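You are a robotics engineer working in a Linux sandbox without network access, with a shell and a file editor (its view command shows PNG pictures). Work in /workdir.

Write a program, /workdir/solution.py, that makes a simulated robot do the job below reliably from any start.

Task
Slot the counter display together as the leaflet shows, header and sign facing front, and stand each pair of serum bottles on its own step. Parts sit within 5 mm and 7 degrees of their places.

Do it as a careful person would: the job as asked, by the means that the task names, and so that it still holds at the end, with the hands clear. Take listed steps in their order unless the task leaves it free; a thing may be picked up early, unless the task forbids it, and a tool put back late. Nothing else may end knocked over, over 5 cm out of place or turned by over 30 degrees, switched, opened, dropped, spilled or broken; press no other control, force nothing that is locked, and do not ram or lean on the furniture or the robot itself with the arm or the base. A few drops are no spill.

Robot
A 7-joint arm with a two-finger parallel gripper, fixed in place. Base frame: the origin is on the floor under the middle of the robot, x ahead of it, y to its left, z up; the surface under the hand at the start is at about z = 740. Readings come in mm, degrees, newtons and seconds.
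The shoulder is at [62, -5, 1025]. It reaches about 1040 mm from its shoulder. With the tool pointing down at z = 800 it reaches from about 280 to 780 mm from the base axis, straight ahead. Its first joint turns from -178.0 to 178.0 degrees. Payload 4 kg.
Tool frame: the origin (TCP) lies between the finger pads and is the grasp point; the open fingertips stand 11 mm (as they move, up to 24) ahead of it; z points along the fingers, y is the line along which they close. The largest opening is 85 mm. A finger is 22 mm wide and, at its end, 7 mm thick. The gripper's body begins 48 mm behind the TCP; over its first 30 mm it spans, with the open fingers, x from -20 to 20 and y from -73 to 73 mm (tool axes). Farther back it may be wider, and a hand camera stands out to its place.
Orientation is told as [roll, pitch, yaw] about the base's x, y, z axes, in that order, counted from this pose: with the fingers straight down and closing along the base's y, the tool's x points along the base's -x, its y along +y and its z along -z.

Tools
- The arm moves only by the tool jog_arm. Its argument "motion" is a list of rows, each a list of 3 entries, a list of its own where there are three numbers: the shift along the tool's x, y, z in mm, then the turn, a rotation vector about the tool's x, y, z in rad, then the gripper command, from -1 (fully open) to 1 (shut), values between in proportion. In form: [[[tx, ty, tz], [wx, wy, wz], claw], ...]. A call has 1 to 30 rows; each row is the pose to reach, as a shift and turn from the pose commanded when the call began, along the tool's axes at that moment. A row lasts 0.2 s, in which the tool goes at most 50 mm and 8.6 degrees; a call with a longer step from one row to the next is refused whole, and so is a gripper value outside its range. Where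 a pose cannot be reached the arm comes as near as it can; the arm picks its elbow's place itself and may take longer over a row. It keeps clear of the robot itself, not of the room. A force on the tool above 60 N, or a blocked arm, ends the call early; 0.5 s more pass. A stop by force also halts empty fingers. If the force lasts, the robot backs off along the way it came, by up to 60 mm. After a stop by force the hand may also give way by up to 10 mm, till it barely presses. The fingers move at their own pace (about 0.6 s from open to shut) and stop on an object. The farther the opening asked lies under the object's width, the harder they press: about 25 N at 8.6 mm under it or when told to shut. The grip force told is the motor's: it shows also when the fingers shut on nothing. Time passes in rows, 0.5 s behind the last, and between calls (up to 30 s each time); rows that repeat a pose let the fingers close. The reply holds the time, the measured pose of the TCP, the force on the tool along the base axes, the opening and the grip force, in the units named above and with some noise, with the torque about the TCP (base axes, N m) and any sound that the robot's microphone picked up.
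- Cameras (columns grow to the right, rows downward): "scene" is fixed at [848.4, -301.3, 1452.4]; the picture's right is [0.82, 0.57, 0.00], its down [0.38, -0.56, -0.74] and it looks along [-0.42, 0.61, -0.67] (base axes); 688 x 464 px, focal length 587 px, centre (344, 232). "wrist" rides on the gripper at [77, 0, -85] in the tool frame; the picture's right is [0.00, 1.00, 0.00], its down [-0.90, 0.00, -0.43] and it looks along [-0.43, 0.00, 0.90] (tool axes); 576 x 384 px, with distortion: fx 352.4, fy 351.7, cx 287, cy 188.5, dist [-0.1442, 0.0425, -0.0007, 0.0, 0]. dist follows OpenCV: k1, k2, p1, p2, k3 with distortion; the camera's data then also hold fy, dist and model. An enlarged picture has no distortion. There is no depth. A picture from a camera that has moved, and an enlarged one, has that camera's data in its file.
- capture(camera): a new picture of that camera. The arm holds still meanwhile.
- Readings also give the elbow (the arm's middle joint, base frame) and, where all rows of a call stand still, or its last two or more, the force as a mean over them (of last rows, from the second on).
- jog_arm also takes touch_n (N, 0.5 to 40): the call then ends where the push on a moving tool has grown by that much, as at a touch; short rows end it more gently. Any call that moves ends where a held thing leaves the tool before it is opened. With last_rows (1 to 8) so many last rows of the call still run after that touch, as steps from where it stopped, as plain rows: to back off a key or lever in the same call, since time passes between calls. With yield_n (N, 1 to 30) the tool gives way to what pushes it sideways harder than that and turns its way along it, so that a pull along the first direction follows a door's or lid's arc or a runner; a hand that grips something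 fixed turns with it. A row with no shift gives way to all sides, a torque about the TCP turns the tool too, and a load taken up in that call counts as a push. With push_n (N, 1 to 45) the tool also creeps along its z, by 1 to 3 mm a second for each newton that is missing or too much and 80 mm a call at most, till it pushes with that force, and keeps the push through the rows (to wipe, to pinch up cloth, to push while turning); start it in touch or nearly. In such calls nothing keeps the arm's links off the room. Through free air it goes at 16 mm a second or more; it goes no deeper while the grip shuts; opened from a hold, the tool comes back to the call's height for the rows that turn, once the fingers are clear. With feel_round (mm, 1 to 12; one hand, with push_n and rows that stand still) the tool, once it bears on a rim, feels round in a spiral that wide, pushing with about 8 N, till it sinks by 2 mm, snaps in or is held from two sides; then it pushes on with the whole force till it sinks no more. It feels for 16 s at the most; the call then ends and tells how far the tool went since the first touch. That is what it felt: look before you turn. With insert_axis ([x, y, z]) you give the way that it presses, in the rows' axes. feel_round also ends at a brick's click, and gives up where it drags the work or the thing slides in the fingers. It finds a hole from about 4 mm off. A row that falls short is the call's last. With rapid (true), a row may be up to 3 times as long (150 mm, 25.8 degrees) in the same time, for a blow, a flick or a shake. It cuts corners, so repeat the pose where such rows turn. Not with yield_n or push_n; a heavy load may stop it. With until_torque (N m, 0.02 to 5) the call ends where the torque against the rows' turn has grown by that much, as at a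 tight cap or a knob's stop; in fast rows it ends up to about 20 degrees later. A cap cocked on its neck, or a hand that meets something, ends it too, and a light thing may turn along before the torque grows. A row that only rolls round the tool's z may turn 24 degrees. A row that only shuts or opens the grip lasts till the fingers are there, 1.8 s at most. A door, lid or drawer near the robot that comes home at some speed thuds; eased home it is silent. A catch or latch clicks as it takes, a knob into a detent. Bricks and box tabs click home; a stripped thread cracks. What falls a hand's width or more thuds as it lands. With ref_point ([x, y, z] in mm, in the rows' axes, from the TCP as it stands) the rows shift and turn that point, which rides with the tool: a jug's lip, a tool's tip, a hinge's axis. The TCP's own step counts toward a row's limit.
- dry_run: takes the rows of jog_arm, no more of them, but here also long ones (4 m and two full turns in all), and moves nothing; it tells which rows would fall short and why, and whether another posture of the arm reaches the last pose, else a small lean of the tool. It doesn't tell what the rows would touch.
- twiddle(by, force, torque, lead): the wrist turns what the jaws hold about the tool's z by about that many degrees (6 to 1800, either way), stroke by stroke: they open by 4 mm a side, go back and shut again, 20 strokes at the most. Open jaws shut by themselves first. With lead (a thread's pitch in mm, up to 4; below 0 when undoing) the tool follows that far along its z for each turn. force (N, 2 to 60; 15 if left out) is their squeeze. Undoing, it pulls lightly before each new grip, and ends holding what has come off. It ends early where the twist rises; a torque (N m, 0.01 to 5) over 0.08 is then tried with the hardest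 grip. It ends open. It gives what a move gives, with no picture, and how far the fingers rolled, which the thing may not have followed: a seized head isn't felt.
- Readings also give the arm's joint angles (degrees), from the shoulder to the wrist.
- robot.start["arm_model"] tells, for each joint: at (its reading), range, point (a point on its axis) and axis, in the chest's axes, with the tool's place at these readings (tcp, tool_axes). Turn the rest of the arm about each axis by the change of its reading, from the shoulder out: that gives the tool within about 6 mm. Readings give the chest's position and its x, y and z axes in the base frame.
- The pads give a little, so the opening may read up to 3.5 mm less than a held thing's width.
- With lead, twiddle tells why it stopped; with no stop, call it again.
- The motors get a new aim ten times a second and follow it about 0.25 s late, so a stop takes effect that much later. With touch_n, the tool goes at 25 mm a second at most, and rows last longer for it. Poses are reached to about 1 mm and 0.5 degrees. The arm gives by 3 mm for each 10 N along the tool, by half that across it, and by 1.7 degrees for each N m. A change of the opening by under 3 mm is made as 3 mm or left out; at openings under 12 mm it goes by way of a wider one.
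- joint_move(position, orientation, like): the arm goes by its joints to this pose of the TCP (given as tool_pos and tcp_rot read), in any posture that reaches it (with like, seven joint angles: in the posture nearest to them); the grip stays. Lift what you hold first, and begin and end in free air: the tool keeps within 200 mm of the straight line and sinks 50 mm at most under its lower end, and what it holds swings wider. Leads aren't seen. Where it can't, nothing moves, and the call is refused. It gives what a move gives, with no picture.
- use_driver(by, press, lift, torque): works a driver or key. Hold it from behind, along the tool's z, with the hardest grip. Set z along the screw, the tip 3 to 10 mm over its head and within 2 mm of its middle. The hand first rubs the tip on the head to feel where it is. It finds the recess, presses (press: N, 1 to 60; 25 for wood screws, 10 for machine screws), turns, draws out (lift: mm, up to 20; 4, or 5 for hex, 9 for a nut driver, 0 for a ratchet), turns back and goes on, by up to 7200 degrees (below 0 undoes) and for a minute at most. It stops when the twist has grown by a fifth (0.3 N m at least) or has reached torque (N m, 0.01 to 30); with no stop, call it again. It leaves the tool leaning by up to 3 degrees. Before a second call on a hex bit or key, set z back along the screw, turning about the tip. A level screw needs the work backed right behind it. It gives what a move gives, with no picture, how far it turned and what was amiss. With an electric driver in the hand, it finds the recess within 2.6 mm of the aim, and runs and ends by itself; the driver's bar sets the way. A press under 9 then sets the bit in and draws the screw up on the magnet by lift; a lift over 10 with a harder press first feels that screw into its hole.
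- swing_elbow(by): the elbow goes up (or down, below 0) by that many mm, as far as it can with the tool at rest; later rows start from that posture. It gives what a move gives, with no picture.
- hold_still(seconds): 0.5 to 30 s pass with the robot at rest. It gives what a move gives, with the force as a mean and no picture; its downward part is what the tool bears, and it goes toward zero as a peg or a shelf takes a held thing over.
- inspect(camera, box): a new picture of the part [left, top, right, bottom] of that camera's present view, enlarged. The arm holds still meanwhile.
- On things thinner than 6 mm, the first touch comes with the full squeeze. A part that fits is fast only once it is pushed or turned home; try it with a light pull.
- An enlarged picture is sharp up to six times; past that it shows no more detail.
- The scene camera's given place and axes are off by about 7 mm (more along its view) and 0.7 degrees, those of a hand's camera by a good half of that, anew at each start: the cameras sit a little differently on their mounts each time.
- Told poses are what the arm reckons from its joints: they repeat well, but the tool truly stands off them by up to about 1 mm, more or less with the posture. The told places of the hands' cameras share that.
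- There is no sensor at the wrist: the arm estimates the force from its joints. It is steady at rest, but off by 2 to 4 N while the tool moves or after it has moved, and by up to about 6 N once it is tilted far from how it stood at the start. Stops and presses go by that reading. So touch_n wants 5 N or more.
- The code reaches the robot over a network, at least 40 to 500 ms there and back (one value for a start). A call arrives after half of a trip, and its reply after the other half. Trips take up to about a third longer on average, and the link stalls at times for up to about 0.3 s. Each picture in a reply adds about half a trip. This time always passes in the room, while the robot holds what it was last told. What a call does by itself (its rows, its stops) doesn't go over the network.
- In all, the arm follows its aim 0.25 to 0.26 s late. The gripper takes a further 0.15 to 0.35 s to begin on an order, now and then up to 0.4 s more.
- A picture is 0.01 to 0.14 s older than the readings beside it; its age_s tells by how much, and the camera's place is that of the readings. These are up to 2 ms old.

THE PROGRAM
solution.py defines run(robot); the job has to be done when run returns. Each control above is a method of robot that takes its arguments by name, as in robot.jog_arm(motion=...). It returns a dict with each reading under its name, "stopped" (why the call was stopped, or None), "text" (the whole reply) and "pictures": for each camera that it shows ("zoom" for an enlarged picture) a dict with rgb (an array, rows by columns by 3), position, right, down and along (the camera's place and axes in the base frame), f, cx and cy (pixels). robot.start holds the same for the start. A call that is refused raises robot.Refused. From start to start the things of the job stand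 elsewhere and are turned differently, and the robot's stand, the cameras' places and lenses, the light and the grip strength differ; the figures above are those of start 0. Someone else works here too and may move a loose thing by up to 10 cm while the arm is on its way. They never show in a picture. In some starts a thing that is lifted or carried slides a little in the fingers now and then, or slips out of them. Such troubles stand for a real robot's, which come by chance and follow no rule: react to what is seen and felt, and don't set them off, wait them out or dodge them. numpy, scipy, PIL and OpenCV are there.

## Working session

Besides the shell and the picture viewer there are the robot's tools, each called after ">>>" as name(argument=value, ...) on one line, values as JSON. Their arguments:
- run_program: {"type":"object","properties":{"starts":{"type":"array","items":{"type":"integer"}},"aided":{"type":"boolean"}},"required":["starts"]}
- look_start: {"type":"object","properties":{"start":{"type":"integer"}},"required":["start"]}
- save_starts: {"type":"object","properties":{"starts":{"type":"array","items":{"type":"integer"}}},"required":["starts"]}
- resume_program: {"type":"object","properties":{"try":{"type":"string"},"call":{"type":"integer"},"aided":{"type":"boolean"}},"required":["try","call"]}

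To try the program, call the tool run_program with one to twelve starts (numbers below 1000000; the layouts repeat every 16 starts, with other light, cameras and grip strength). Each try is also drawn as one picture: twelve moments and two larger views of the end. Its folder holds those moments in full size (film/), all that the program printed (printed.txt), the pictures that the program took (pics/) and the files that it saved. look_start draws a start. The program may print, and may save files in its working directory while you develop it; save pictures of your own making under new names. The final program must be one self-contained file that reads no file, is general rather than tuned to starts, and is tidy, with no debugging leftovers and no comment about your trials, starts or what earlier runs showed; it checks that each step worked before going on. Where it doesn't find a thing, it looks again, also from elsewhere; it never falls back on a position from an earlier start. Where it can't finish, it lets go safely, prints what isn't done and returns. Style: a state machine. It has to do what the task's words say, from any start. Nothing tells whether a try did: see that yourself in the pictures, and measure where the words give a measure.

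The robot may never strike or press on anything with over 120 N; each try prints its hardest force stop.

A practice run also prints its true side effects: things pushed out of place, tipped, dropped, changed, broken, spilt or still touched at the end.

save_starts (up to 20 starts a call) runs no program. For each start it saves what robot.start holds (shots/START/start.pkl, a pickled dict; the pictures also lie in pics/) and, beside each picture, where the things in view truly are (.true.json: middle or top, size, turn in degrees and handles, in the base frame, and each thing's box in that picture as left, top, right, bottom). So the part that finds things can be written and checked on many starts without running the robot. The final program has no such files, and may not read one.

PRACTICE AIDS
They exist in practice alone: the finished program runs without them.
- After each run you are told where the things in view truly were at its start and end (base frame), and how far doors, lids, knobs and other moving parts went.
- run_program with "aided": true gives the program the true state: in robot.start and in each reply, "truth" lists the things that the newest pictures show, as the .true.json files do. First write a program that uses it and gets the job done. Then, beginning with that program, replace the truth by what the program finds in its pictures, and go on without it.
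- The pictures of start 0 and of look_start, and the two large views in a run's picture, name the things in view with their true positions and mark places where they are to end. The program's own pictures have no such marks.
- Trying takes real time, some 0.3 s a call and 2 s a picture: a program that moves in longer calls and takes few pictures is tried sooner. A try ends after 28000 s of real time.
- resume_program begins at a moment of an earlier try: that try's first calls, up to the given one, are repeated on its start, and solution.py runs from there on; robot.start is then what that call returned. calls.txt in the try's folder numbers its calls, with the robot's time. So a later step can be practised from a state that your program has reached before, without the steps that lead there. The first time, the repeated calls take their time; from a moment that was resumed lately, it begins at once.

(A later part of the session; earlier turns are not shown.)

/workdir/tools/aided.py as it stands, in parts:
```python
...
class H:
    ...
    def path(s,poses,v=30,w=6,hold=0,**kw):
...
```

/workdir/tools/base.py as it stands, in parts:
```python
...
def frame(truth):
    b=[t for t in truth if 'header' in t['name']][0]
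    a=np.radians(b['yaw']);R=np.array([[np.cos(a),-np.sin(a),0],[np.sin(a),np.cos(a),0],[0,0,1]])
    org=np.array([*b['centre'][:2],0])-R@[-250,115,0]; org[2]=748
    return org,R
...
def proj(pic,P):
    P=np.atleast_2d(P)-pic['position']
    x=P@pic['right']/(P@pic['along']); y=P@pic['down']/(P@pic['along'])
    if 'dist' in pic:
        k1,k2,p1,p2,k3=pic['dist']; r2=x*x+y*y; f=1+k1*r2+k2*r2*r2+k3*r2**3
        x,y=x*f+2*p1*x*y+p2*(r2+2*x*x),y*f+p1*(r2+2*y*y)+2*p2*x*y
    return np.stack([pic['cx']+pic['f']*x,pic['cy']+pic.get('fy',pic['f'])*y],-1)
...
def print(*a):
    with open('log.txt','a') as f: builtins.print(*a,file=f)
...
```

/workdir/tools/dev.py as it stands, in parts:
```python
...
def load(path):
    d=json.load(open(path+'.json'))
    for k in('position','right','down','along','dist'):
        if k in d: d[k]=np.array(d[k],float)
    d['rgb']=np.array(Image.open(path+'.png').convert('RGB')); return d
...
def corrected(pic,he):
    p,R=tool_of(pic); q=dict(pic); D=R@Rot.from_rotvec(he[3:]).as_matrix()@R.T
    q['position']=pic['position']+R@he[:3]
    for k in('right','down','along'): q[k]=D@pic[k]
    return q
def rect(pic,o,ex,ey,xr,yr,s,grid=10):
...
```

```bash
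cd /workdir; cat > tools/anom.py <<'E'
import sys,re
for f in sys.argv[1:]:
    print('==',f); L=open(f).read().replace('np.float64','').replace('array','').split('\n'); last=''
    for l in L:
        if 'grasp' in l: last=l.strip()[:44]
        m=re.search(r'in-hand error \[(.*)\] \((.*), (.*)\)',l)
        if m:
            e=[float(x) for x in m[1].split()]
            if max(map(abs,e))>1.7 or float(m[3])>1: print('  ',last,'|',l.strip())
        m=re.search(r'depth left (.*)',l)
        if m and float(m[1])>2.5: print('  ',last,'| left',m[1])
        if '!' in l or l.startswith('header ((') : print(l[:230])
E
python3 tools/anom.py runs/007_start{1,3,4,5,7,9,10,12}/log.txt
```

```text
== runs/007_start1/log.txt
   grasp 23.2 [-159.7   -8.9  103.6] F [ 0.6 -0 | left 14.2
   grasp 61.0 [-219.5   -8.8  103.7] F [-0.8 -0 | left 16.3
   grasp 197.1 [221.  -18.6  30.3] F [ 0.3 -2.7 | left 18.5
header ((0.1), -10, -5, (0.0), (0.0))
   grasp 274.5 [ -32.2 -124.5   64.3] F [-0.5 - | hover: in-hand error [0.1 0.1 6.3] (-25.0, 12)
   grasp 274.5 [ -32.2 -124.5   64.3] F [-0.5 - | left 7.6
   grasp 311.2 [ 141.6 -125.3   64.1] F [ 0.9 - | hover: in-hand error [-0.6 -0.1  8.6] (48.0, 13)
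   grasp 311.2 [ 141.6 -125.3   64.1] F [ 0.9 - | left 4.0
   grasp 347.6 [  26.2 -126.4   64.4] F [ 0.4 - | hover: in-hand error [ 0.3  2.  -0.5] (0.0, 0)
   grasp 347.6 [  26.2 -126.4   64.4] F [ 0.4 - | left 6.4
   grasp 384.3 [ 200.  -125.6   64.8] F [ 0.6 - | left 6.8
   grasp 421.4 [ -96.6 -131.4   64.9] F [1.2 0. | hover: in-hand error [ 0.8 -0.8 -9.4] (117.0, 2)
   grasp 421.4 [ -96.6 -131.4   64.9] F [1.2 0. | left 15.3
   grasp 458.2 [  71.5 -112.6   64.8] F [-1.3 - | left 7.1
   ! 483.3 ['heard: thud, thud']
   grasp 496.6 [-314.8  -39.2   50.6] F [ 0.1 - | left 14.3
== runs/007_start3/log.txt
   grasp 149.1 [220.4 -18.9  29.8] F [0.4 0.9 2 | hover: in-hand error [-0.5  0.6 18.1] (0.0, 37)
   grasp 149.1 [220.4 -18.9  29.8] F [0.4 0.9 2 | left 20.7
header ((8.15), -10, 40, (2.0), (7.5))
   ! 218.4 ['stops so far: 1', 'stopped in row 14: the arm was blocked; the commanded pose is now the measured one']
   ! 219.5 ['stops so far: 1']
   ! 220.5 ['stops so far: 2, the hardest at 78 N', 'stopped in row 2: the force on the tool passed its limit at 78 N (the readings are from after the stop); the commanded pose is now the measured one']
   ! 221.5 ['stops so far: 2, the hardest at 78 N']
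   grasp 208.2 [ -32.6 -124.    64.5] F [-2.1   | hover: in-hand error [-0.2  2.3 -7.8] (-27.0, 3)
   ! 222.8 ['stops so far: 2, the hardest at 78 N', "stopped in row 3: the force on the tool changed by as much as was asked; the commanded pose now lies on the row's line, as far along as the tool got"]
   grasp 208.2 [ -32.6 -124.    64.5] F [-2.1   | left 50.1
   ! 224.8 ['stops so far: 2, the hardest at 78 N']
   ! 225.8 ['stops so far: 2, the hardest at 78 N']
   ! 227.7 ['stops so far: 2, the hardest at 78 N']
   ! 232.1 ['stops so far: 2, the hardest at 78 N']
   ! 232.8 ['stops so far: 2, the hardest at 78 N']
   ! 233.6 ['stops so far: 2, the hardest at 78 N']
   ! 234.3 ['stops so far: 2, the hardest at 78 N']
   ! 235.5 ['stops so far: 2, the hardest at 78 N']
   ! 237.5 ['stops so far: 2, the hardest at 78 N']
   ! 241.5 ['stops so far: 2, the hardest at 78 N']
   ! 242.3 ['stops so far: 2, the hardest at 78 N']
   ! 243.1 ['stops so far: 2, the hardest at 78 N']
   ! 243.8 ['stops so far: 2, the hardest at 78 N']
   ! 247.4 ['stops so far: 2, the hardest at 78 N']
   ! 248.1 ['stops so far: 2, the hardest at 78 N']
   ! 249.2 ['stops so far: 2, the hardest at 78 N']
   ! 249.9 ['stops so far: 2, the hardest at 78 N']
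   grasp 237.5 [ 141.7 -124.    64.3] F [-1.6   | hover: in-hand error [ 0.7  4.9 21.6] (43.0, 22)
   ! 251.4 ['stops so far: 2, the hardest at 78 N', "stopped in row 3: the force on the tool changed by as much as was asked; the commanded pose now lies on the row's line, as far along as the tool got"]
   grasp 237.5 [ 141.7 -124.    64.3] F [-1.6   | left 8.1
   ! 253.2 ['stops so far: 2, the hardest at 78 N']
   ! 254.1 ['stops so far: 2, the hardest at 78 N']
   ! 256.1 ['stops so far: 2, the hardest at 78 N']
   ! 260.1 ['stops so far: 2, the hardest at 78 N']
   ! 260.8 ['stops so far: 2, the hardest at 78 N']
   ! 261.6 ['stops so far: 2, the hardest at 78 N']
   ! 262.3 ['stops so far: 2, the hardest at 78 N']
   ! 263.6 ['stops so far: 2, the hardest at 78 N']
   ! 265.6 ['stops so far: 2, the hardest at 78 N']
   ! 269.7 ['stops so far: 2, the hardest at 78 N']
   ! 270.5 ['stops so far: 2, the hardest at 78 N']
   ! 271.4 ['stops so far: 2, the hardest at 78 N']
   ! 272.1 ['stops so far: 2, the hardest at 78 N']
   ! 275.5 ['stops so far: 2, the hardest at 78 N']
   ! 276.2 ['stops so far: 2, the hardest at 78 N']
   ! 277.0 ['stops so far: 2, the hardest at 78 N']
   ! 277.7 ['stops so far: 2, the hardest at 78 N']
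   ! 279.4 ['stops so far: 2, the hardest at 78 N', "stopped in row 4: the force on the tool changed by as much as was asked; the commanded pose now lies on the row's line, as far along as the tool got"]
   grasp 265.6 [  19.9 -117.2   62.9] F [-0.1   | left 5.1
   ! 281.2 ['stops so far: 2, the hardest at 78 N']
   ! 282.1 ['stops so far: 2, the hardest at 78 N']
   ! 284.1 ['heard: thud', 'stops so far: 2, the hardest at 78 N']
   ! 288.2 ['stops so far: 2, the hardest at 78 N']
   ! 289.4 ['stops so far: 2, the hardest at 78 N']
   ! 291.1 ['stops so far: 2, the hardest at 78 N']
   ! 295.2 ['stops so far: 2, the hardest at 78 N']
   ! 296.0 ['stops so far: 2, the hardest at 78 N']
   ! 296.7 ['stops so far: 2, the hardest at 78 N']
   ! 297.5 ['stops so far: 2, the hardest at 78 N']
   ! 300.8 ['stops so far: 2, the hardest at 78 N']
   ! 301.6 ['stops so far: 2, the hardest at 78 N']
   ! 302.4 ['stops so far: 2, the hardest at 78 N']
   ! 303.1 ['stops so far: 2, the hardest at 78 N']
   ! 304.8 ['stops so far: 2, the hardest at 78 N', "stopped in row 4: the force on the tool changed by as much as was asked; the commanded pose now lies on the row's line, as far along as the tool got"]
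   grasp 291.1 [ 197.9 -129.1   64.2] F [-2.5   | left 6.3
   ! 306.5 ['stops so far: 2, the hardest at 78 N']
   ! 307.5 ['stops so far: 2, the hardest at 78 N']
   ! 309.4 ['stops so far: 2, the hardest at 78 N']
   ! 313.5 ['stops so far: 2, the hardest at 78 N']
   ! 314.3 ['stops so far: 2, the hardest at 78 N']
   ! 315.1 ['stops so far: 2, the hardest at 78 N']
   ! 315.8 ['stops so far: 2, the hardest at 78 N']
   ! 317.0 ['stops so far: 2, the hardest at 78 N']
   ! 318.9 ['stops so far: 2, the hardest at 78 N']
   ! 323.0 ['stops so far: 2, the hardest at 78 N']
   ! 323.7 ['stops so far: 2, the hardest at 78 N']
   ! 324.5 ['stops so far: 2, the hardest at 78 N']
   ! 325.3 ['stops so far: 2, the hardest at 78 N']
   ! 328.6 ['stops so far: 2, the hardest at 78 N']
   ! 329.4 ['stops so far: 2, the hardest at 78 N']
   ! 330.1 ['stops so far: 2, the hardest at 78 N']
   ! 330.9 ['stops so far: 2, the hardest at 78 N']
   ! 332.5 ['stops so far: 2, the hardest at 78 N', "stopped in row 4: the force on the tool changed by as much as was asked; the commanded pose now lies on the row's line, as far along as the tool got"]
   grasp 318.9 [-125.8 -120.2   64.1] F [-0.4   | left 6.9
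   ! 334.2 ['stops so far: 2, the hardest at 78 N']
   ! 335.2 ['heard: thud', 'stops so far: 2, the hardest at 78 N']
   ! 337.3 ['stops so far: 2, the hardest at 78 N']
   ! 341.3 ['stops so far: 2, the hardest at 78 N']
   ! 342.0 ['stops so far: 2, the hardest at 78 N']
   ! 342.8 ['stops so far: 2, the hardest at 78 N']
   ! 343.5 ['stops so far: 2, the hardest at 78 N']
   ! 344.7 ['stops so far: 2, the hardest at 78 N']
   ! 346.6 ['stops so far: 2, the hardest at 78 N']
   ! 350.9 ['stops so far: 2, the hardest at 78 N']
   ! 351.6 ['stops so far: 2, the hardest at 78 N']
   ! 352.4 ['stops so far: 2, the hardest at 78 N']
   ! 353.1 ['stops so far: 2, the hardest at 78 N']
   ! 356.5 ['stops so far: 2, the hardest at 78 N']
   ! 357.2 ['stops so far: 2, the hardest at 78 N']
   ! 358.0 ['stops so far: 2, the hardest at 78 N']
   ! 358.8 ['stops so far: 2, the hardest at 78 N']
   ! 360.3 ['stops so far: 2, the hardest at 78 N', "stopped in row 4: the force on the tool changed by as much as was asked; the commanded pose now lies on the row's line, as far along as the tool got"]
   grasp 346.6 [  83.5 -130.9   63.3] F [-0.2 - | left 5.5
   ! 362.1 ['stops so far: 2, the hardest at 78 N']
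   ! 363.2 ['stops so far: 2, the hardest at 78 N']
   ! 365.2 ['stops so far: 2, the hardest at 78 N']
   ! 370.8 ['stops so far: 2, the hardest at 78 N']
   ! 371.5 ['stops so far: 2, the hardest at 78 N']
   ! 372.3 ['stops so far: 2, the hardest at 78 N']
   ! 373.0 ['stops so far: 2, the hardest at 78 N']
   ! 374.2 ['stops so far: 2, the hardest at 78 N']
   ! 375.9 ['stops so far: 2, the hardest at 78 N']
   ! 379.4 ['stops so far: 2, the hardest at 78 N']
   ! 380.2 ['stops so far: 2, the hardest at 78 N']
   ! 380.9 ['stops so far: 2, the hardest at 78 N']
   ! 381.7 ['stops so far: 2, the hardest at 78 N']
   ! 385.1 ['stops so far: 2, the hardest at 78 N']
   ! 385.8 ['stops so far: 2, the hardest at 78 N']
   ! 386.7 ['stops so far: 2, the hardest at 78 N']
   ! 387.5 ['stops so far: 2, the hardest at 78 N']
   ! 390.8 ['stops so far: 2, the hardest at 78 N']
   ! 391.6 ['stops so far: 2, the hardest at 78 N']
   ! 392.4 ['stops so far: 2, the hardest at 78 N']
   ! 393.1 ['stops so far: 2, the hardest at 78 N']
   ! 394.6 ['stops so far: 2, the hardest at 78 N', "stopped in row 4: the force on the tool changed by as much as was asked; the commanded pose now lies on the row's line, as far along as the tool got"]
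   grasp 375.9 [-315.1  -43.7   50. ] F [-1.6 - | left 13.9
   ! 396.4 ['stops so far: 2, the hardest at 78 N']
   ! 397.4 ['stops so far: 2, the hardest at 78 N']
   ! 401.4 ['stops so far: 2, the hardest at 78 N']
   ! 402.1 ['stops so far: 2, the hardest at 78 N']
   ! 402.9 ['stops so far: 2, the hardest at 78 N']
   ! 403.7 ['stops so far: 2, the hardest at 78 N']
== runs/007_start4/log.txt
   grasp 18.0 [-160.    -9.3  104.3] F [ 1.1  1 | hover: in-hand error [-0.4  1.  -3.7] (0.0, 2)
   grasp 18.0 [-160.    -9.3  104.3] F [ 1.1  1 | left 19.1
   grasp 125.2 [219.2 -14.4  43.8] F [-0.6  1.6 | hover: in-hand error [ -0.2   0.2 -13.1] (1.0, 1)
   grasp 125.2 [219.2 -14.4  43.8] F [-0.6  1.6 | left 13.5
header ((10.45), -20, 15, (2.0), (10.0))
   grasp 362.9 [  74.5 -109.3   63.5] F [ 0.4 - | hover: in-hand error [ 0.4  0.8 -8.1] (-135.0, 0)
   grasp 362.9 [  74.5 -109.3   63.5] F [ 0.4 - | left 8.3
   grasp 393.1 [-315.7  -37.    49.8] F [ 0.9   | hover: in-hand error [ 0.4  0.6 -1.9] (0.0, 0)
   grasp 393.1 [-315.7  -37.    49.8] F [ 0.9   | left 15.8
== runs/007_start5/log.txt
   grasp 75.3 [224.7 -37.8  30.3] F [-1.   0.6  | hover: in-hand error [ 0.2  0.2 -5.4] (180.0, 0)
   grasp 75.3 [224.7 -37.8  30.3] F [-1.   0.6  | left 5.1
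header ((0.0), 0, 0, (0.0), (0.0))
   grasp 325.8 [  83.7 -125.7   65. ] F [-2.    | hover: in-hand error [-0.6  0.2 -9.2] (27.0, 1)
   grasp 325.8 [  83.7 -125.7   65. ] F [-2.    | left 9.4
== runs/007_start7/log.txt
   ! 22.5 ['stopped in row 13: the held thing left the tool; the commanded pose is now the measured one']
   grasp 18.3 [-159.5   -9.3  104.2] F [-0.2 -0 | hover: in-hand error [ 58.8  -8.1 -81.2] (-1.0, 88)
   grasp 77.2 [250.  -49.4  29. ] F [ 2.5 -1.6  | hover: in-hand error [ 0.5  0.1 -3.2] (0.0, 1)
   grasp 105.2 [249.5  29.3  29.5] F [ 0.1 -1.4 | hover: in-hand error [ 0.5 -0.1 -3.3] (0.0, 0)
   grasp 151.8 [219.3  -7.9  30.6] F [-0.5 -2.5 | hover: in-hand error [ 0.9  0.2 -6.9] (0.0, 0)
   grasp 151.8 [219.3  -7.9  30.6] F [-0.5 -2.5 | left 20.7
header ((0.0), 0, 0, (0.0), (0.0))
   grasp 294.3 [ 200.2 -125.    63.6] F [ 1.2 - | left 5.3
   grasp 379.4 [-315.3  -40.4   50.2] F [-1.1 - | hover: in-hand error [ 1.3 -0.3 -2.4] (0.0, 0)
   grasp 379.4 [-315.3  -40.4   50.2] F [-1.1 - | left 16.4
== runs/007_start9/log.txt
   grasp 156.1 [220.5 -19.2  29.6] F [-0.2 -1.3 | hover: in-hand error [-0.9  0.2  2.5] (0.0, 9)
   grasp 156.1 [220.5 -19.2  29.6] F [-0.2 -1.3 | left 23.1
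header ((9.6), -40, 30, (1.0), (9.0))
   grasp 216.6 [ -17.7 -119.1   63.8] F [ 0.3 - | left 17.4
   grasp 245.7 [ 141.8 -124.9   63.3] F [ 0.3 - | left 17.1
   grasp 274.8 [  26.4 -124.9   63.5] F [-0.2 - | left 5.7
   grasp 303.1 [ 200.5 -124.7   64.3] F [ 1.3 - | left 6.2
   grasp 331.4 [ -88.7 -125.2   63.8] F [ 0.4 - | left 5.3
   grasp 359.4 [  84.2 -124.9   63.3] F [-0.3 - | left 5.6
   grasp 389.0 [-314.2  -40.    49.6] F [ 0.6 - | left 13.3
== runs/007_start10/log.txt
   grasp 170.4 [223.9 -10.2  30.1] F [-1.  -0.4 | hover: in-hand error [-0.6  3.   0.6] (2.0, 12)
   grasp 170.4 [223.9 -10.2  30.1] F [-1.  -0.4 | left 27.3
header ((30.400000000000002), 60, 10, (5.0), (23.5))
   ! 209.4 ['stopped in row 3: the held thing left the tool; the commanded pose is now the measured one']
   ! 337.1 ['heard: thud']
   grasp 350.5 [-126.6 -187.9   63.4] F [ 0.2 - | hover: in-hand error [-0.4 -1.8 19.2] (-27.0, 1)
   grasp 350.5 [-126.6 -187.9   63.4] F [ 0.2 - | left 7.8
   grasp 407.3 [-389.6  -53.2   49.6] F [ 0.7 - | hover: in-hand error [-0.7  0.   0.4] (0.0, 3)
   grasp 407.3 [-389.6  -53.2   49.6] F [ 0.7 - | left 14.6
== runs/007_start12/log.txt
   grasp 186.2 [222.  -19.4  29.8] F [-0.5 -1.8 | hover: in-hand error [-0.4  0.1  1.1] (0.0, 12)
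   grasp 186.2 [222.  -19.4  29.8] F [-0.5 -1.8 | left 30.2
   ! 204.8 ['out of reach, approached as far as the arm can: row 2 (row 2: joint 4 at its end (1 is at the shoulder); short by 10.0 mm and 0.0 degrees)']
header ((10.499999999999998), -40, 10, (2.0), (10.0))
   grasp 249.9 [ -31.7 -124.    64.6] F [ 0.7 - | hover: in-hand error [ 0.4 -1.1  5.9] (-26.0, 0)
   grasp 280.2 [ 140.7 -123.7   65. ] F [ 0.6 - | left 7.1
   grasp 434.4 [-315.4  -38.    49.6] F [ 0.2 - | left 13.4
```

```bash
cd /workdir
f=$(ls runs/007_start5/pics/*wrist.png); python3 - <<'E'
import glob
from PIL import Image
fs=sorted(glob.glob('/workdir/runs/007_start5/pics/*wrist.png'))[1:]
print(len(fs))
sel=[0,1,3,4,5,9,10,11,12,13,len(fs)-2,len(fs)-1]
M=Image.new('RGB',(480*3,320*4))
for k,i in enumerate(sel): M.paste(Image.open(fs[i]).resize((480,320)),(480*(k%3),320*(k//3)))
M.save('/workdir/view/a.png')
E
```

```text
26
```

View /workdir/view/a.png

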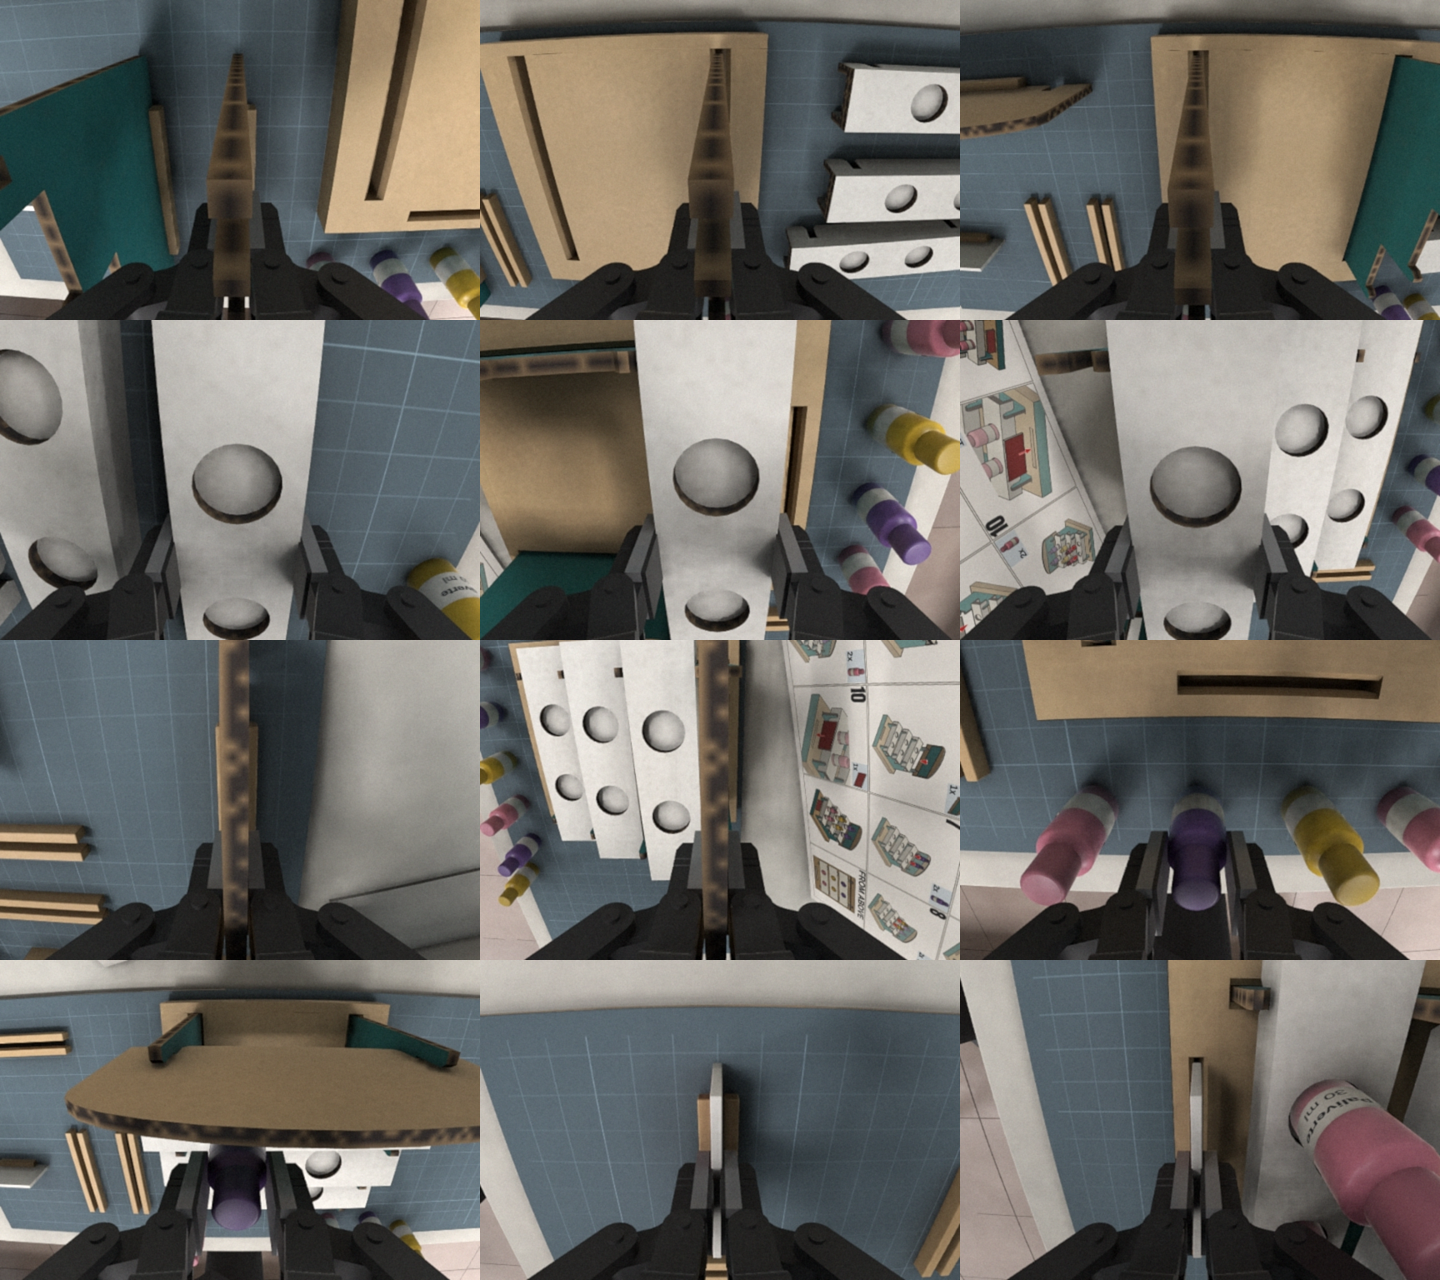

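```bash
cd /workdir/tools; cat > r1.py <<'E'
from dev import *
import glob
x=np.load('x0.npy'); he=x[:6]
a=np.radians(-45);B=np.array([[np.cos(a),-np.sin(a),0],[np.sin(a),np.cos(a),0],[0,0,1]]); ex,ey,ez=B.T
L=lambda n:corrected(load('/workdir/runs/005_start0/pics/'+n),he)
pl=np.array([485.7,345.7,774]); org=pl-40*ey-26*ez
out=[]
for n,c in(('056_wrist',[313,301,748]),('066_wrist',[470,127,748])):
    p=L(n); c=np.array(c,float); d=c-p['position']; print(np.degrees(np.arctan2(-d[2]-34,np.hypot(*d[:2])))); d[2]=0; d/=np.linalg.norm(d)
    r=np.cross(d,ez)
    out.append(rect(p,c,r,ez,(-25,25),(-12,78),6,5))
    out.append(rect(p,c-13*d,r,ez,(-25,25),(-12,78),6,5))
S=rect(L('074_zoom'),org-315*ex-42*ey,ex,ez,(-50,50),(-20,70),6,10)
Image.fromarray(np.hstack(out+[S])).save('../view/a.png')
for s in range(16):
    d=pickle.load(open(f'/workdir/shots/{s}/start.pkl','rb'))['pictures']
    builtins.print(s,'dist' in d['scene'],d['scene']['cx'],d['wrist']['dist'],d['wrist']['cx'],d['wrist']['cy'],end='; ')
E
python3 r1.py
```

```text
0 False 344.0 [-0.1  0.  -0.   0.   0. ] 287.0 188.5; 1 False 344.0 [-0.1  0.  -0.   0.   0. ] 287.0 188.5; 2 False 344.0 [-0.1  0.  -0.   0.   0. ] 287.0 188.5; 3 False 344.0 [-0.1  0.  -0.   0.   0. ] 287.0 188.5; 4 False 344.0 [-0.1  0.  -0.   0.   0. ] 287.0 188.5; 5 False 344.0 [-0.1  0.  -0.   0.   0. ] 287.0 188.5; 6 False 344.0 [-0.1  0.  -0.   0.   0. ] 287.0 188.5; 7 False 344.0 [-0.1  0.  -0.   0.   0. ] 287.0 188.5; 8 False 344.0 [-0.1  0.  -0.   0.   0. ] 287.0 188.5; 9 False 344.0 [-0.1  0.  -0.   0.   0. ] 287.0 188.5; 10 False 344.0 [-0.1  0.  -0.   0.   0. ] 287.0 188.5; 11 False 344.0 [-0.1  0.  -0.   0.   0. ] 287.0 188.5; 12 False 344.0 [-0.1  0.  -0.   0.   0. ] 287.0 188.5; 13 False 344.0 [-0.1  0.  -0.   0.   0. ] 287.0 188.5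; 14 False 344.0 [-0.1  0.  -0.   0.   0. ] 287.0 188.5; 15 False 344.0 [-0.1  0.  -0.   0.   0. ] 287.0 188.5; 
```

View /workdir/view/a.png

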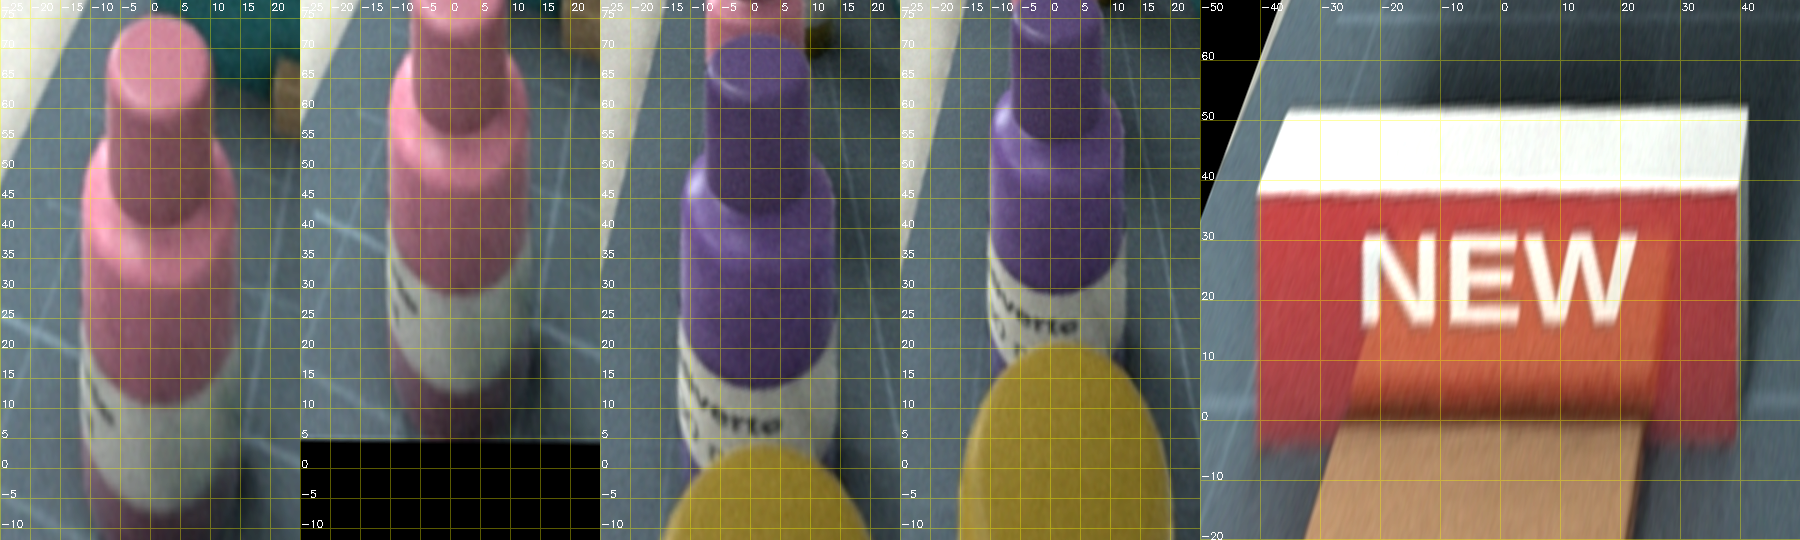

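```bash
mkdir -p /workdir/src; cd /workdir/src; cat > a_geometry.py <<'E'
"""Slots a card counter display together and stands six serum bottles on its steps.

Every part is found by fitting its model to the camera pictures. A state machine
takes the parts in the leaflet's order: find, pick, carry, insert, check.
Lengths are in mm, angles in degrees, poses are 4 x 4 matrices in the base frame.
"""
import re
from dataclasses import dataclass
from enum import Enum, auto
from functools import cached_property

import cv2
import numpy as np
from scipy.spatial.transform import Rotation

# ------------------------------------------------------------------ poses

X, Y, Z = np.eye(3)
inv = np.linalg.inv
norm = np.linalg.norm


def unit(v):
    return v / np.maximum(norm(v, axis=-1, keepdims=True), 1e-9)


def shift(*p):
    T = np.eye(4)
    T[:3, 3] = np.ravel(p)
    return T


def turn(axis, degrees=1.0):
    T = np.eye(4)
    T[:3, :3] = Rotation.from_rotvec(np.asarray(axis, float) * degrees, degrees=True).as_matrix()
    return T


def place(T):
    return T[:3, 3]


def rotvec(T):
    return Rotation.from_matrix(T[:3, :3]).as_rotvec(degrees=True)


def apply(T, points):
    return np.asarray(points, float) @ T[:3, :3].T + T[:3, 3]


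def turned_about(point, axis, degrees=1.0):
    return shift(point) @ turn(axis, degrees) @ shift(-np.asarray(point))


def twist(x):
    """The pose that shifts by x[:3] and turns by the rotation vector x[3:]."""
    return shift(x[:3]) @ turn(x[3:])


def offset(A, B):
    """The shift and turn that lead from pose A to pose B, along A's axes."""
    D = inv(A) @ B
    return np.r_[place(D), rotvec(D)]


def between(A, B, share):
    return A @ twist(offset(A, B) * share)


def heading(v):
    return np.degrees(np.arctan2(v[1], v[0]))


def angle(a, b):
    return np.degrees(np.arccos(np.clip(unit(a) @ unit(b), -1, 1)))


def wrap(degrees):
    return (degrees + 180) % 360 - 180


# ------------------------------------------------------------------ solids

class Solids:
    """A set of boxes, some with rounded upright edges, for sight lines and clearances."""

    def __init__(self, poses=(), halves=(), radii=()):
        self.poses = np.reshape(poses, (-1, 4, 4)).astype(float)
        self.halves = np.reshape(halves, (-1, 3)).astype(float)
        self.radii = np.ravel(radii).astype(float)

    @staticmethod
    def box(xs, ys, zs, radius=0.0):
        ends = np.array([xs, ys, zs], float)
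        return Solids(shift(ends.mean(1)), np.ptp(ends, axis=1) / 2, radius)

    @staticmethod
    def join(sets):
        sets = [Solids(), *sets]
        return Solids(np.concatenate([s.poses for s in sets]),
                      np.concatenate([s.halves for s in sets]),
                      np.concatenate([s.radii for s in sets]))

    def at(self, T):
        return Solids(T @ self.poses, self.halves, self.radii)

    def local(self, points):
        return (points[None] - self.poses[:, None, :3, 3]) @ self.poses[:, :3, :3]

    def near(self, centre, radius):
        keep = self.distances(np.array([centre]))[:, 0] < radius
        return Solids(self.poses[keep], self.halves[keep], self.radii[keep])

    def distances(self, points):
        """Signed distance of each point (columns) from each solid (rows)."""
        q = np.abs(self.local(points)) - self.halves[:, None]
        radii = self.radii[:, None]
        across = q[..., :2] + radii[..., None]
        across = norm(np.maximum(across, 0), axis=-1) + np.minimum(across.max(-1), 0) - radii
        up = q[..., 2]
        outside = np.hypot(np.maximum(across, 0), np.maximum(up, 0))
        return outside + np.minimum(np.maximum(across, up), 0)

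    def clearance(self, points):
        centre = points.mean(0)
        near = self.near(centre, norm(points - centre, axis=1).max() + 50)
        return near.distances(points).min(initial=50.0)

    def hide(self, eye, points, grow=0.0):
        """Which of the points lie behind a solid, seen from the eye."""
        halves = (self.halves + grow - 0.3 * self.radii[:, None] * [1, 1, 0])[:, None]
        start = self.local(np.array([eye]))
        ray = self.local(points) - start
        ray[np.abs(ray) < 1e-9] = 1e-9
        a, b = (-halves - start) / ray, (halves - start) / ray
        enter, leave = np.minimum(a, b).max(-1), np.maximum(a, b).min(-1)
        return ((enter < leave) & (enter > 0) & (enter < 1)).any(0)

    def surface(self, spacing):
        """Points spread over the faces of the solids."""
        points = []
        for T, half, radius in zip(self.poses, self.halves, self.radii):
            axes = [np.linspace(-h, h, int(np.ceil(2 * h / spacing)) + 1) for h in half]
            grid = np.stack(np.meshgrid(*axes), -1).reshape(-1, 3)
            grid = grid[(np.abs(grid) > half - 1e-6).any(1)]
            if radius:
                grid[:, :2] *= radius / np.maximum(norm(grid[:, :2], axis=1, keepdims=True), radius)
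            points.append(apply(T, grid))
        return np.concatenate(points)


# ------------------------------------------------------------------ shapes of the parts

KRAFT, CUT, TEAL, WHITE, RED, PINK, PURPLE, YELLOW = range(8)


class Shape:
    """A part's model: points along its edges, each with the face that it bounds, and solids."""

    def __init__(self, name, solids, rests, twins=(np.eye(4),)):
        self.name = name
        self.solids = Solids.join(solids)
        self.points = self.solids.surface(10)
        self.rests = rests                  # the turns in which it can lie on a level top
        self.twins = twins                  # the turns that leave it looking the same
        self.round = False
        self.rows = []

    def edge(self, a, b, left, right, both=True, spacing=4.0):
        """An edge from a to b between two faces, each given as (normal, colour)."""
        a, b = np.asarray(a, float), np.asarray(b, float)
        length = norm(b - a)
        count = max(1, round(length / spacing))
        along = (b - a) / length
        faces = [(left, right, along), (right, left, -along)]
        for (normal, colour), (other, other_colour), way in faces[:1 + both]:
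            for share in (np.arange(count) + 0.5) / count:
                self.rows.append([*(a + (b - a) * share), *way, *normal, *other,
                                  colour, other_colour, length / count])

    def plate(self, outline, u, v, half, front, back, rim):
        """An outline (anticlockwise in u, v) drawn out to both sides of its plane."""
        n = np.cross(u, v)
        corners = np.array(outline, float) @ np.array([u, v])
        ends = np.roll(corners, -1, 0)
        normals = np.cross(unit(ends - corners), n)
        rims = np.broadcast_to(rim, len(corners))
        for i, (a, b) in enumerate(zip(corners, ends)):
            facet = (normals[i], rims[i])
            self.edge(a + n * half, b + n * half, (n, front), facet)
            self.edge(b - n * half, a - n * half, (-n, back), facet)
            self.edge(a + n * half, a - n * half, facet, (normals[i - 1], rims[i - 1]))

    def lathe(self, profile, colours, sectors=24):
        """A body turned about z from a profile of (radius, z), bottom to top."""
        profile = np.array(profile, float)
        steps = unit(np.diff(profile, axis=0))

        def ray(k):
            return turn(Z, 360 * k / sectors)[:3, 0]

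        def point(i, k):
            return ray(k) * profile[i, 0] + Z * profile[i, 1]

        def face(i, k):
            return ray(k + 0.5) * steps[i, 1] - Z * steps[i, 0], colours[i]

        for k in range(sectors):
            for i in range(1, len(steps)):
                self.edge(point(i, k), point(i, k + 1), face(i, k), face(i - 1, k))
                if i < len(steps) - 1:
                    self.edge(point(i + 1, k), point(i, k), face(i, k), face(i, k - 1))

    @cached_property
    def edges(self):
        return Edges(np.array(self.rows))


class Edges:
    """Columns of a shape's table of edge points."""

    def __init__(self, table):
        self.table = table
        self.point, self.along = table[:, 0:3], table[:, 3:6]
        self.normal, self.other = table[:, 6:9], table[:, 9:12]
        self.colour, self.other_colour = table[:, 12].astype(int), table[:, 13].astype(int)
        self.length = table[:, 14]
        self.inward = np.cross(self.normal, self.along)

    def showing(self, eyes):
        """Which points show as an outline or a change of colour; eyes are in the part's frame."""
        def facing(normal):
            return eyes @ normal.T > (normal * self.point).sum(1)
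        return facing(self.normal) & (~facing(self.other) | (self.colour != self.other_colour))


UPRIGHT = np.eye(4)
HALF_TURN = turn(Z, 180)
SIDE_X, SIDE_Y, SIDE_SLOT_FLOOR = 70.0, 9.3, -7.0       # in the plinth's frame
SIGN_Y, SIGN_SLOT_FLOOR = -97.8, -1.0
TREADS = [(-61.7, -21.0), (-8.7, 9.0), (44.3, 39.0)]    # y and z in a side's frame
FORK_Y, FORK_FLOOR, FORK_TOP = 79.0, 49.0, 76.0
RECESS_X, RECESS_FLOOR = 32.0, 9.0                      # in a step's frame


def notches(bottom, depth):
    """The lower outline of a part that straddles both sides, from left to right."""
    notch = [(-6.7, 0), (-3.7, 4.5), (-3.7, depth), (3.7, depth), (3.7, 4.5), (6.7, 0)]
    return [(x + dx, bottom + dz) for x in (-SIDE_X, SIDE_X) for dx, dz in notch]


def make_plinth():
    shape = Shape("plinth", [Solids.box((-100, 100), (-111, 111), (-13, 13))], [UPRIGHT])
    shape.plate([(-100, -111), (100, -111), (100, 111), (-100, 111)], X, Y, 13,
                KRAFT, KRAFT, [TEAL, KRAFT, KRAFT, KRAFT])
    slots = [((x, SIDE_Y, 13), Y, 93, 6.7, 3.7, 4.0) for x in (-SIDE_X, SIDE_X)]
    for middle, axis, reach, mouth, throat, depth in slots + [((0, SIGN_Y, 13), X, 41, 4.6, 2.6, 3.0)]:
        for along in (axis, -axis):
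            out = np.cross(Z, along)
            bevel = (unit(Z * (mouth - throat) - out * depth), KRAFT)
            rim, lip = middle + out * mouth, middle + out * throat - Z * depth
            end = middle + along * reach
            shape.edge(rim - along * reach, rim + along * reach, (Z, KRAFT), bevel, False)
            shape.edge(lip - along * reach, lip + along * reach, bevel, (-out, CUT), False)
            shape.edge(end + out * throat, end - out * throat, (Z, KRAFT), (-along, CUT), False, 2)
    return shape


def make_side():
    outline = [(-92, -76), (92, -76), (92, 72), (89, 76), (86, 76), (83, 72), (83, FORK_FLOOR),
               (75, FORK_FLOOR), (75, 72), (72.3, 76), (69.5, 76), (67, 72)]
    solids = [Solids.box((-3, 3), (67, 92), (-76, FORK_FLOOR)),
              Solids.box((-3, 3), (67, 75), (FORK_FLOOR, FORK_TOP)),
              Solids.box((-3, 3), (83, 92), (FORK_FLOOR, FORK_TOP))]
    for y, z in reversed(TREADS):
        lip = y - 30.3
        outline += [(lip + 53, z), (lip + 7.5, z), (lip + 7.5, z + 6), (lip + 4.8, z + 10),
                    (lip + 2.6, z + 10), (lip, z + 6)]
        solids += [Solids.box((-3, 3), (lip, lip + 53), (-76, z)),
                   Solids.box((-3, 3), (lip + 0.7, lip + 6.8), (z, z + 9))]
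    shape = Shape("side", solids, [UPRIGHT, turn(Y, 90), turn(Y, -90)])
    shape.plate(outline, Y, Z, 3, TEAL, TEAL, CUT)
    return shape


def make_step():
    solids = [Solids.box((-92, 92), (-22, 22), (3, 15))]
    solids += [Solids.box(xs, ys, (-15, 3)) for xs in ((-92, -74), (-66, 66), (74, 92))
               for ys in ((-22, -17), (17, 22))]
    shape = Shape("step", solids, [UPRIGHT, turn(X, 90), turn(X, 180)], (UPRIGHT, HALF_TURN))
    wall = [(-92, -15), *notches(-15, 18), (92, -15)]
    for T in shape.twins:
        x, y = T[:3, 0], T[:3, 1]
        foot = apply(T, [(u, -22, v) for u, v in wall])
        for a, b in zip(foot, foot[1:]):
            shape.edge(a, b, (-y, WHITE), (np.cross(unit(b - a), -y), CUT), False)
        near, far = apply(T, [(92, -22, 15), (92, 22, 15)])
        shape.edge(near - x * 184, near, (Z, WHITE), (-y, WHITE))
        shape.edge(near, far, (Z, WHITE), (x, CUT), False)
        shape.edge(near - Z * 30, near, (-y, WHITE), (x, CUT), False)
        shape.edge(far, far - Z * 30, (y, WHITE), (x, CUT), False)
        rays = [turn(Z, -a)[:3, 0] for a in np.linspace(0, 360, 33)]
        for a, b in zip(rays, rays[1:]):
            middle = x * RECESS_X + Z * 15
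            shape.edge(middle + a * 14, middle + b * 14, (Z, WHITE), (-unit(a + b), CUT), False)
    return shape


def header_top(x):
    return 23.5 + 29 * np.sqrt(1 - (x / 98) ** 2)


def make_header():
    solids = [Solids.box((-x, x), (-3, 3), (low, header_top(x)))
              for x, low in ((98, -32.5), (88, 23), (66, 36), (35, 44))]
    solids += [Solids.box(xs, (-3, 3), (-52.5, -32.5)) for xs in ((-98, -74), (-66, 66), (74, 98))]
    shape = Shape("header", solids, [UPRIGHT, turn(X, 90), turn(X, -90)])
    arc = [(x, header_top(x)) for x in 98 * np.cos(np.linspace(0, np.pi, 25))]
    shape.plate([(-98, -52.5), *notches(-52.5, 20), (98, -52.5), *arc], X, Z, 3, KRAFT, KRAFT, CUT)
    label = np.array([(-92, -3, -26.5), (92, -3, -26.5), (92, -3, 25.5), (-92, -3, 25.5)])
    for a, b in zip(label, np.roll(label, -1, 0)):
        shape.edge(a, b, (-Y, TEAL), (-Y, KRAFT))
    return shape


def make_sign():
    shape = Shape("sign", [Solids.box((-40, 40), (-2, 2), (-21, 21))],
                  [UPRIGHT, turn(X, 90), turn(X, -90)])
    shape.plate([(-40, -21), (40, -21), (40, 21), (-40, 21)], X, Z, 2, RED, WHITE, WHITE)
    return shape


def make_bottle(name, colour):
    solids = [Solids.box((-13, 13), (-13, 13), (-34, 14), 13),
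              Solids.box((-8.7, 8.7), (-8.7, 8.7), (14, 34), 8.7)]
    shape = Shape(name + " bottle", solids, [UPRIGHT, turn(Y, 90)])
    shape.round = True
    profile = [(0, -34), (12, -34), (13, -33), (13, -21), (13, -5), (13, 11), (11.7, 14),
               (8.7, 16), (8.7, 33), (7.7, 34), (0, 34)]
    shape.lathe(profile, [colour] * 3 + [WHITE] + [colour] * 6)
    return shape


PLINTH, SIDE, STEP, HEADER, SIGN = make_plinth(), make_side(), make_step(), make_header(), make_sign()
BOTTLES = [make_bottle("pink", PINK), make_bottle("yellow", YELLOW), make_bottle("purple", PURPLE)]


# ------------------------------------------------------------------ the hand

def tip_reach(opening):
    """How far the fingertips stand ahead of the TCP at an opening."""
    return np.sqrt(57.15 ** 2 - (opening / 2 - 4.9) ** 2) - 32.0


def hand_solids(opening):
    """Fingers, linkage, body, wrist and camera in the tool frame."""
    inner, tip = opening / 2, tip_reach(opening)
    elbow = np.array([0, 62, -66 - opening * 0.2])
    knuckle = np.array([0, inner + 20, tip - 50])
    link = shift((elbow + knuckle) / 2) @ turn(X, heading((knuckle - elbow)[1:]) - 90)
    finger = Solids.join([
        Solids.box((-11, 11), (inner, inner + 7.5), (tip - 24, tip)),
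        Solids.box((-11, 11), (inner, inner + 13), (tip - 40, tip - 24)),
        Solids.box((-14, 14), (inner + 2, inner + 25), (tip - 57, tip - 40)),
        Solids(link, (14, 7, norm(knuckle - elbow) / 2 + 5), 0)])
    return Solids.join([
        finger, finger.at(HALF_TURN),
        Solids.box((-20, 20), (-inner - 14, inner + 14), (-78, -48)),
        Solids.box((-38, 38), (-50, 50), (-140, -78)),
        Solids.box((-46, 46), (-46, 46), (-310, -140), 46),
        Solids.box((38, 100), (-24, 24), (-125, -72)),
        Solids.box((40, 100), (-48, 48), (-205, -150))])
E
cat > /workdir/tools/col.py <<'E'
import sys,json,pickle; sys.path.insert(0,'/workdir/src')
from a_geometry import *
sys.path.insert(0,'/workdir/tools'); from base import proj,frame
names='KRAFT CUT TEAL WHITE RED PINK PURPLE YELLOW'.split()
import glob
st={}
for d in sorted(glob.glob('/workdir/shots/*'),key=lambda s:int(s.split('/')[-1])):
    S=pickle.load(open(d+'/start.pkl','rb')); T=json.load(open(d+'/pics/000_scene.true.json'))['things']; org,B=frame(T)
    bod=[(PLINTH,shift(org+B@[0,40,13])@turn(Z,-45))]
    bs=sorted([t for t in T if 'bottle' in t['name']],key=lambda t:(B.T@t['centre'])[0])
    for t,k in zip(bs,(0,2,1,0,2,1)): bod.append((BOTTLES[k],shift(t['centre'])))
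    for t in T:
        for sh in(SIDE,STEP,HEADER,SIGN):
            if t['name'].endswith(sh.name): bod.append((sh,shift(t['centre'])@turn(Z,t['yaw'])))
    sol=Solids.join([s.solids.at(p) for s,p in bod])
    for cam,pic in S['pictures'].items():
        vals={c:[] for c in range(8)}
        for sh,P in bod:
            e=sh.edges; eye=apply(inv(P),pic['position']); ok=(unit(eye-e.point)*e.normal).sum(1)>0.25
            pts=apply(P,e.point+e.inward*np.where(e.colour==CUT,3,7)[:,None]); ok&=~sol.hide(pic['position'],pts,-0.6)
            if sh.round: pts=apply(P,np.array([[0,0,34],[0,0,25],[0,0,10],[0,0,3.]])); cs=np.full(4,e.colour[0]); ok=np.ones(4,bool)
            else: cs=e.colour
            uv=proj(pic,pts).astype(int); H,W=pic['rgb'].shape[:2]; ok&=(uv[:,0]>0)&(uv[:,0]<W)&(uv[:,1]>0)&(uv[:,1]<(H if cam=='scene' else 245))
            for (u,v),c in zip(uv[ok],cs[ok]): vals[c].append(pic['rgb'][v,u])
        for c in vals:
            if len(vals[c])>3:
                L=np.log(np.array(vals[c])+8.); f=np.c_[L[:,0]-L[:,1],L[:,2]-L[:,1],L.mean(1)]
                st.setdefault((cam,c),[]).append(np.median(f,0))
for k in sorted(st):
    a=np.array(st[k]); print(k[0],names[k[1]],len(a),*[np.percentile(a[:,i],[5,50,95]).round(2).tolist() for i in range(3)])
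E
cd /workdir/tools; sed -i '/^import builtins/,$d' base.py; python3 col.py
```

```text
scene KRAFT 16 [0.09, 0.12, 0.16] [-0.27, -0.24, -0.21] [4.25, 4.63, 4.85]
scene CUT 16 [-0.42, -0.08, 0.07] [-0.12, -0.06, 0.01] [4.05, 4.28, 4.53]
scene TEAL 16 [-0.73, -0.47, -0.13] [-0.07, 0.0, 0.03] [3.98, 4.08, 4.28]
scene WHITE 16 [-0.05, -0.01, 0.03] [-0.06, -0.03, 0.0] [4.62, 5.13, 5.28]
scene RED 7 [-0.13, -0.09, 0.95] [-0.06, 0.0, 0.05] [4.08, 4.35, 5.11]
scene PINK 16 [0.13, 0.38, 0.44] [0.05, 0.1, 0.15] [4.19, 4.48, 4.92]
scene PURPLE 16 [0.03, 0.18, 0.23] [0.21, 0.39, 0.5] [3.99, 4.22, 4.61]
scene YELLOW 16 [0.07, 0.15, 0.2] [-1.0, -0.76, -0.35] [4.08, 4.39, 4.78]
wrist KRAFT 13 [0.1, 0.15, 0.18] [-0.3, -0.26, -0.23] [4.54, 4.8, 4.86]
wrist CUT 10 [-0.67, 0.09, 0.14] [-0.19, -0.13, 0.04] [3.81, 4.19, 4.44]
wrist TEAL 15 [-0.77, -0.57, -0.21] [-0.04, 0.01, 0.07] [3.7, 4.11, 4.3]
wrist WHITE 15 [-0.1, 0.01, 0.14] [-0.05, 0.01, 0.05] [4.03, 4.7, 5.18]
wrist RED 9 [0.12, 0.91, 1.13] [-0.13, -0.05, 0.0] [3.87, 4.01, 4.28]
wrist PINK 13 [0.39, 0.44, 0.46] [0.07, 0.11, 0.15] [4.59, 4.74, 4.88]
wrist PURPLE 11 [0.19, 0.22, 0.27] [0.4, 0.46, 0.5] [4.27, 4.45, 4.54]
wrist YELLOW 10 [0.13, 0.16, 0.22] [-0.97, -0.86, -0.82] [4.4, 4.57, 4.68]
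```

>>> save_starts(starts=[16,17,18,19,20,21,22,23,24,25,26,27,28,29,30,31])

```text
shots/16: start.pkl, pics/000_scene.true.json, pics/000_wrist.true.json
shots/17: start.pkl, pics/000_scene.true.json, pics/000_wrist.true.json
shots/18: start.pkl, pics/000_scene.true.json, pics/000_wrist.true.json
shots/19: start.pkl, pics/000_scene.true.json, pics/000_wrist.true.json
shots/20: start.pkl, pics/000_scene.true.json, pics/000_wrist.true.json
shots/21: start.pkl, pics/000_scene.true.json, pics/000_wrist.true.json
shots/22: start.pkl, pics/000_scene.true.json, pics/000_wrist.true.json
shots/23: start.pkl, pics/000_scene.true.json, pics/000_wrist.true.json
shots/24: start.pkl, pics/000_scene.true.json, pics/000_wrist.true.json
shots/25: start.pkl, pics/000_scene.true.json, pics/000_wrist.true.json
shots/26: start.pkl, pics/000_scene.true.json, pics/000_wrist.true.json
shots/27: start.pkl, pics/000_scene.true.json, pics/000_wrist.true.json
shots/28: start.pkl, pics/000_scene.true.json, pics/000_wrist.true.json
shots/29: start.pkl, pics/000_scene.true.json, pics/000_wrist.true.json
shots/30: start.pkl, pics/000_scene.true.json, pics/000_wrist.true.json
shots/31: start.pkl, pics/000_scene.true.json, pics/000_wrist.true.json
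```

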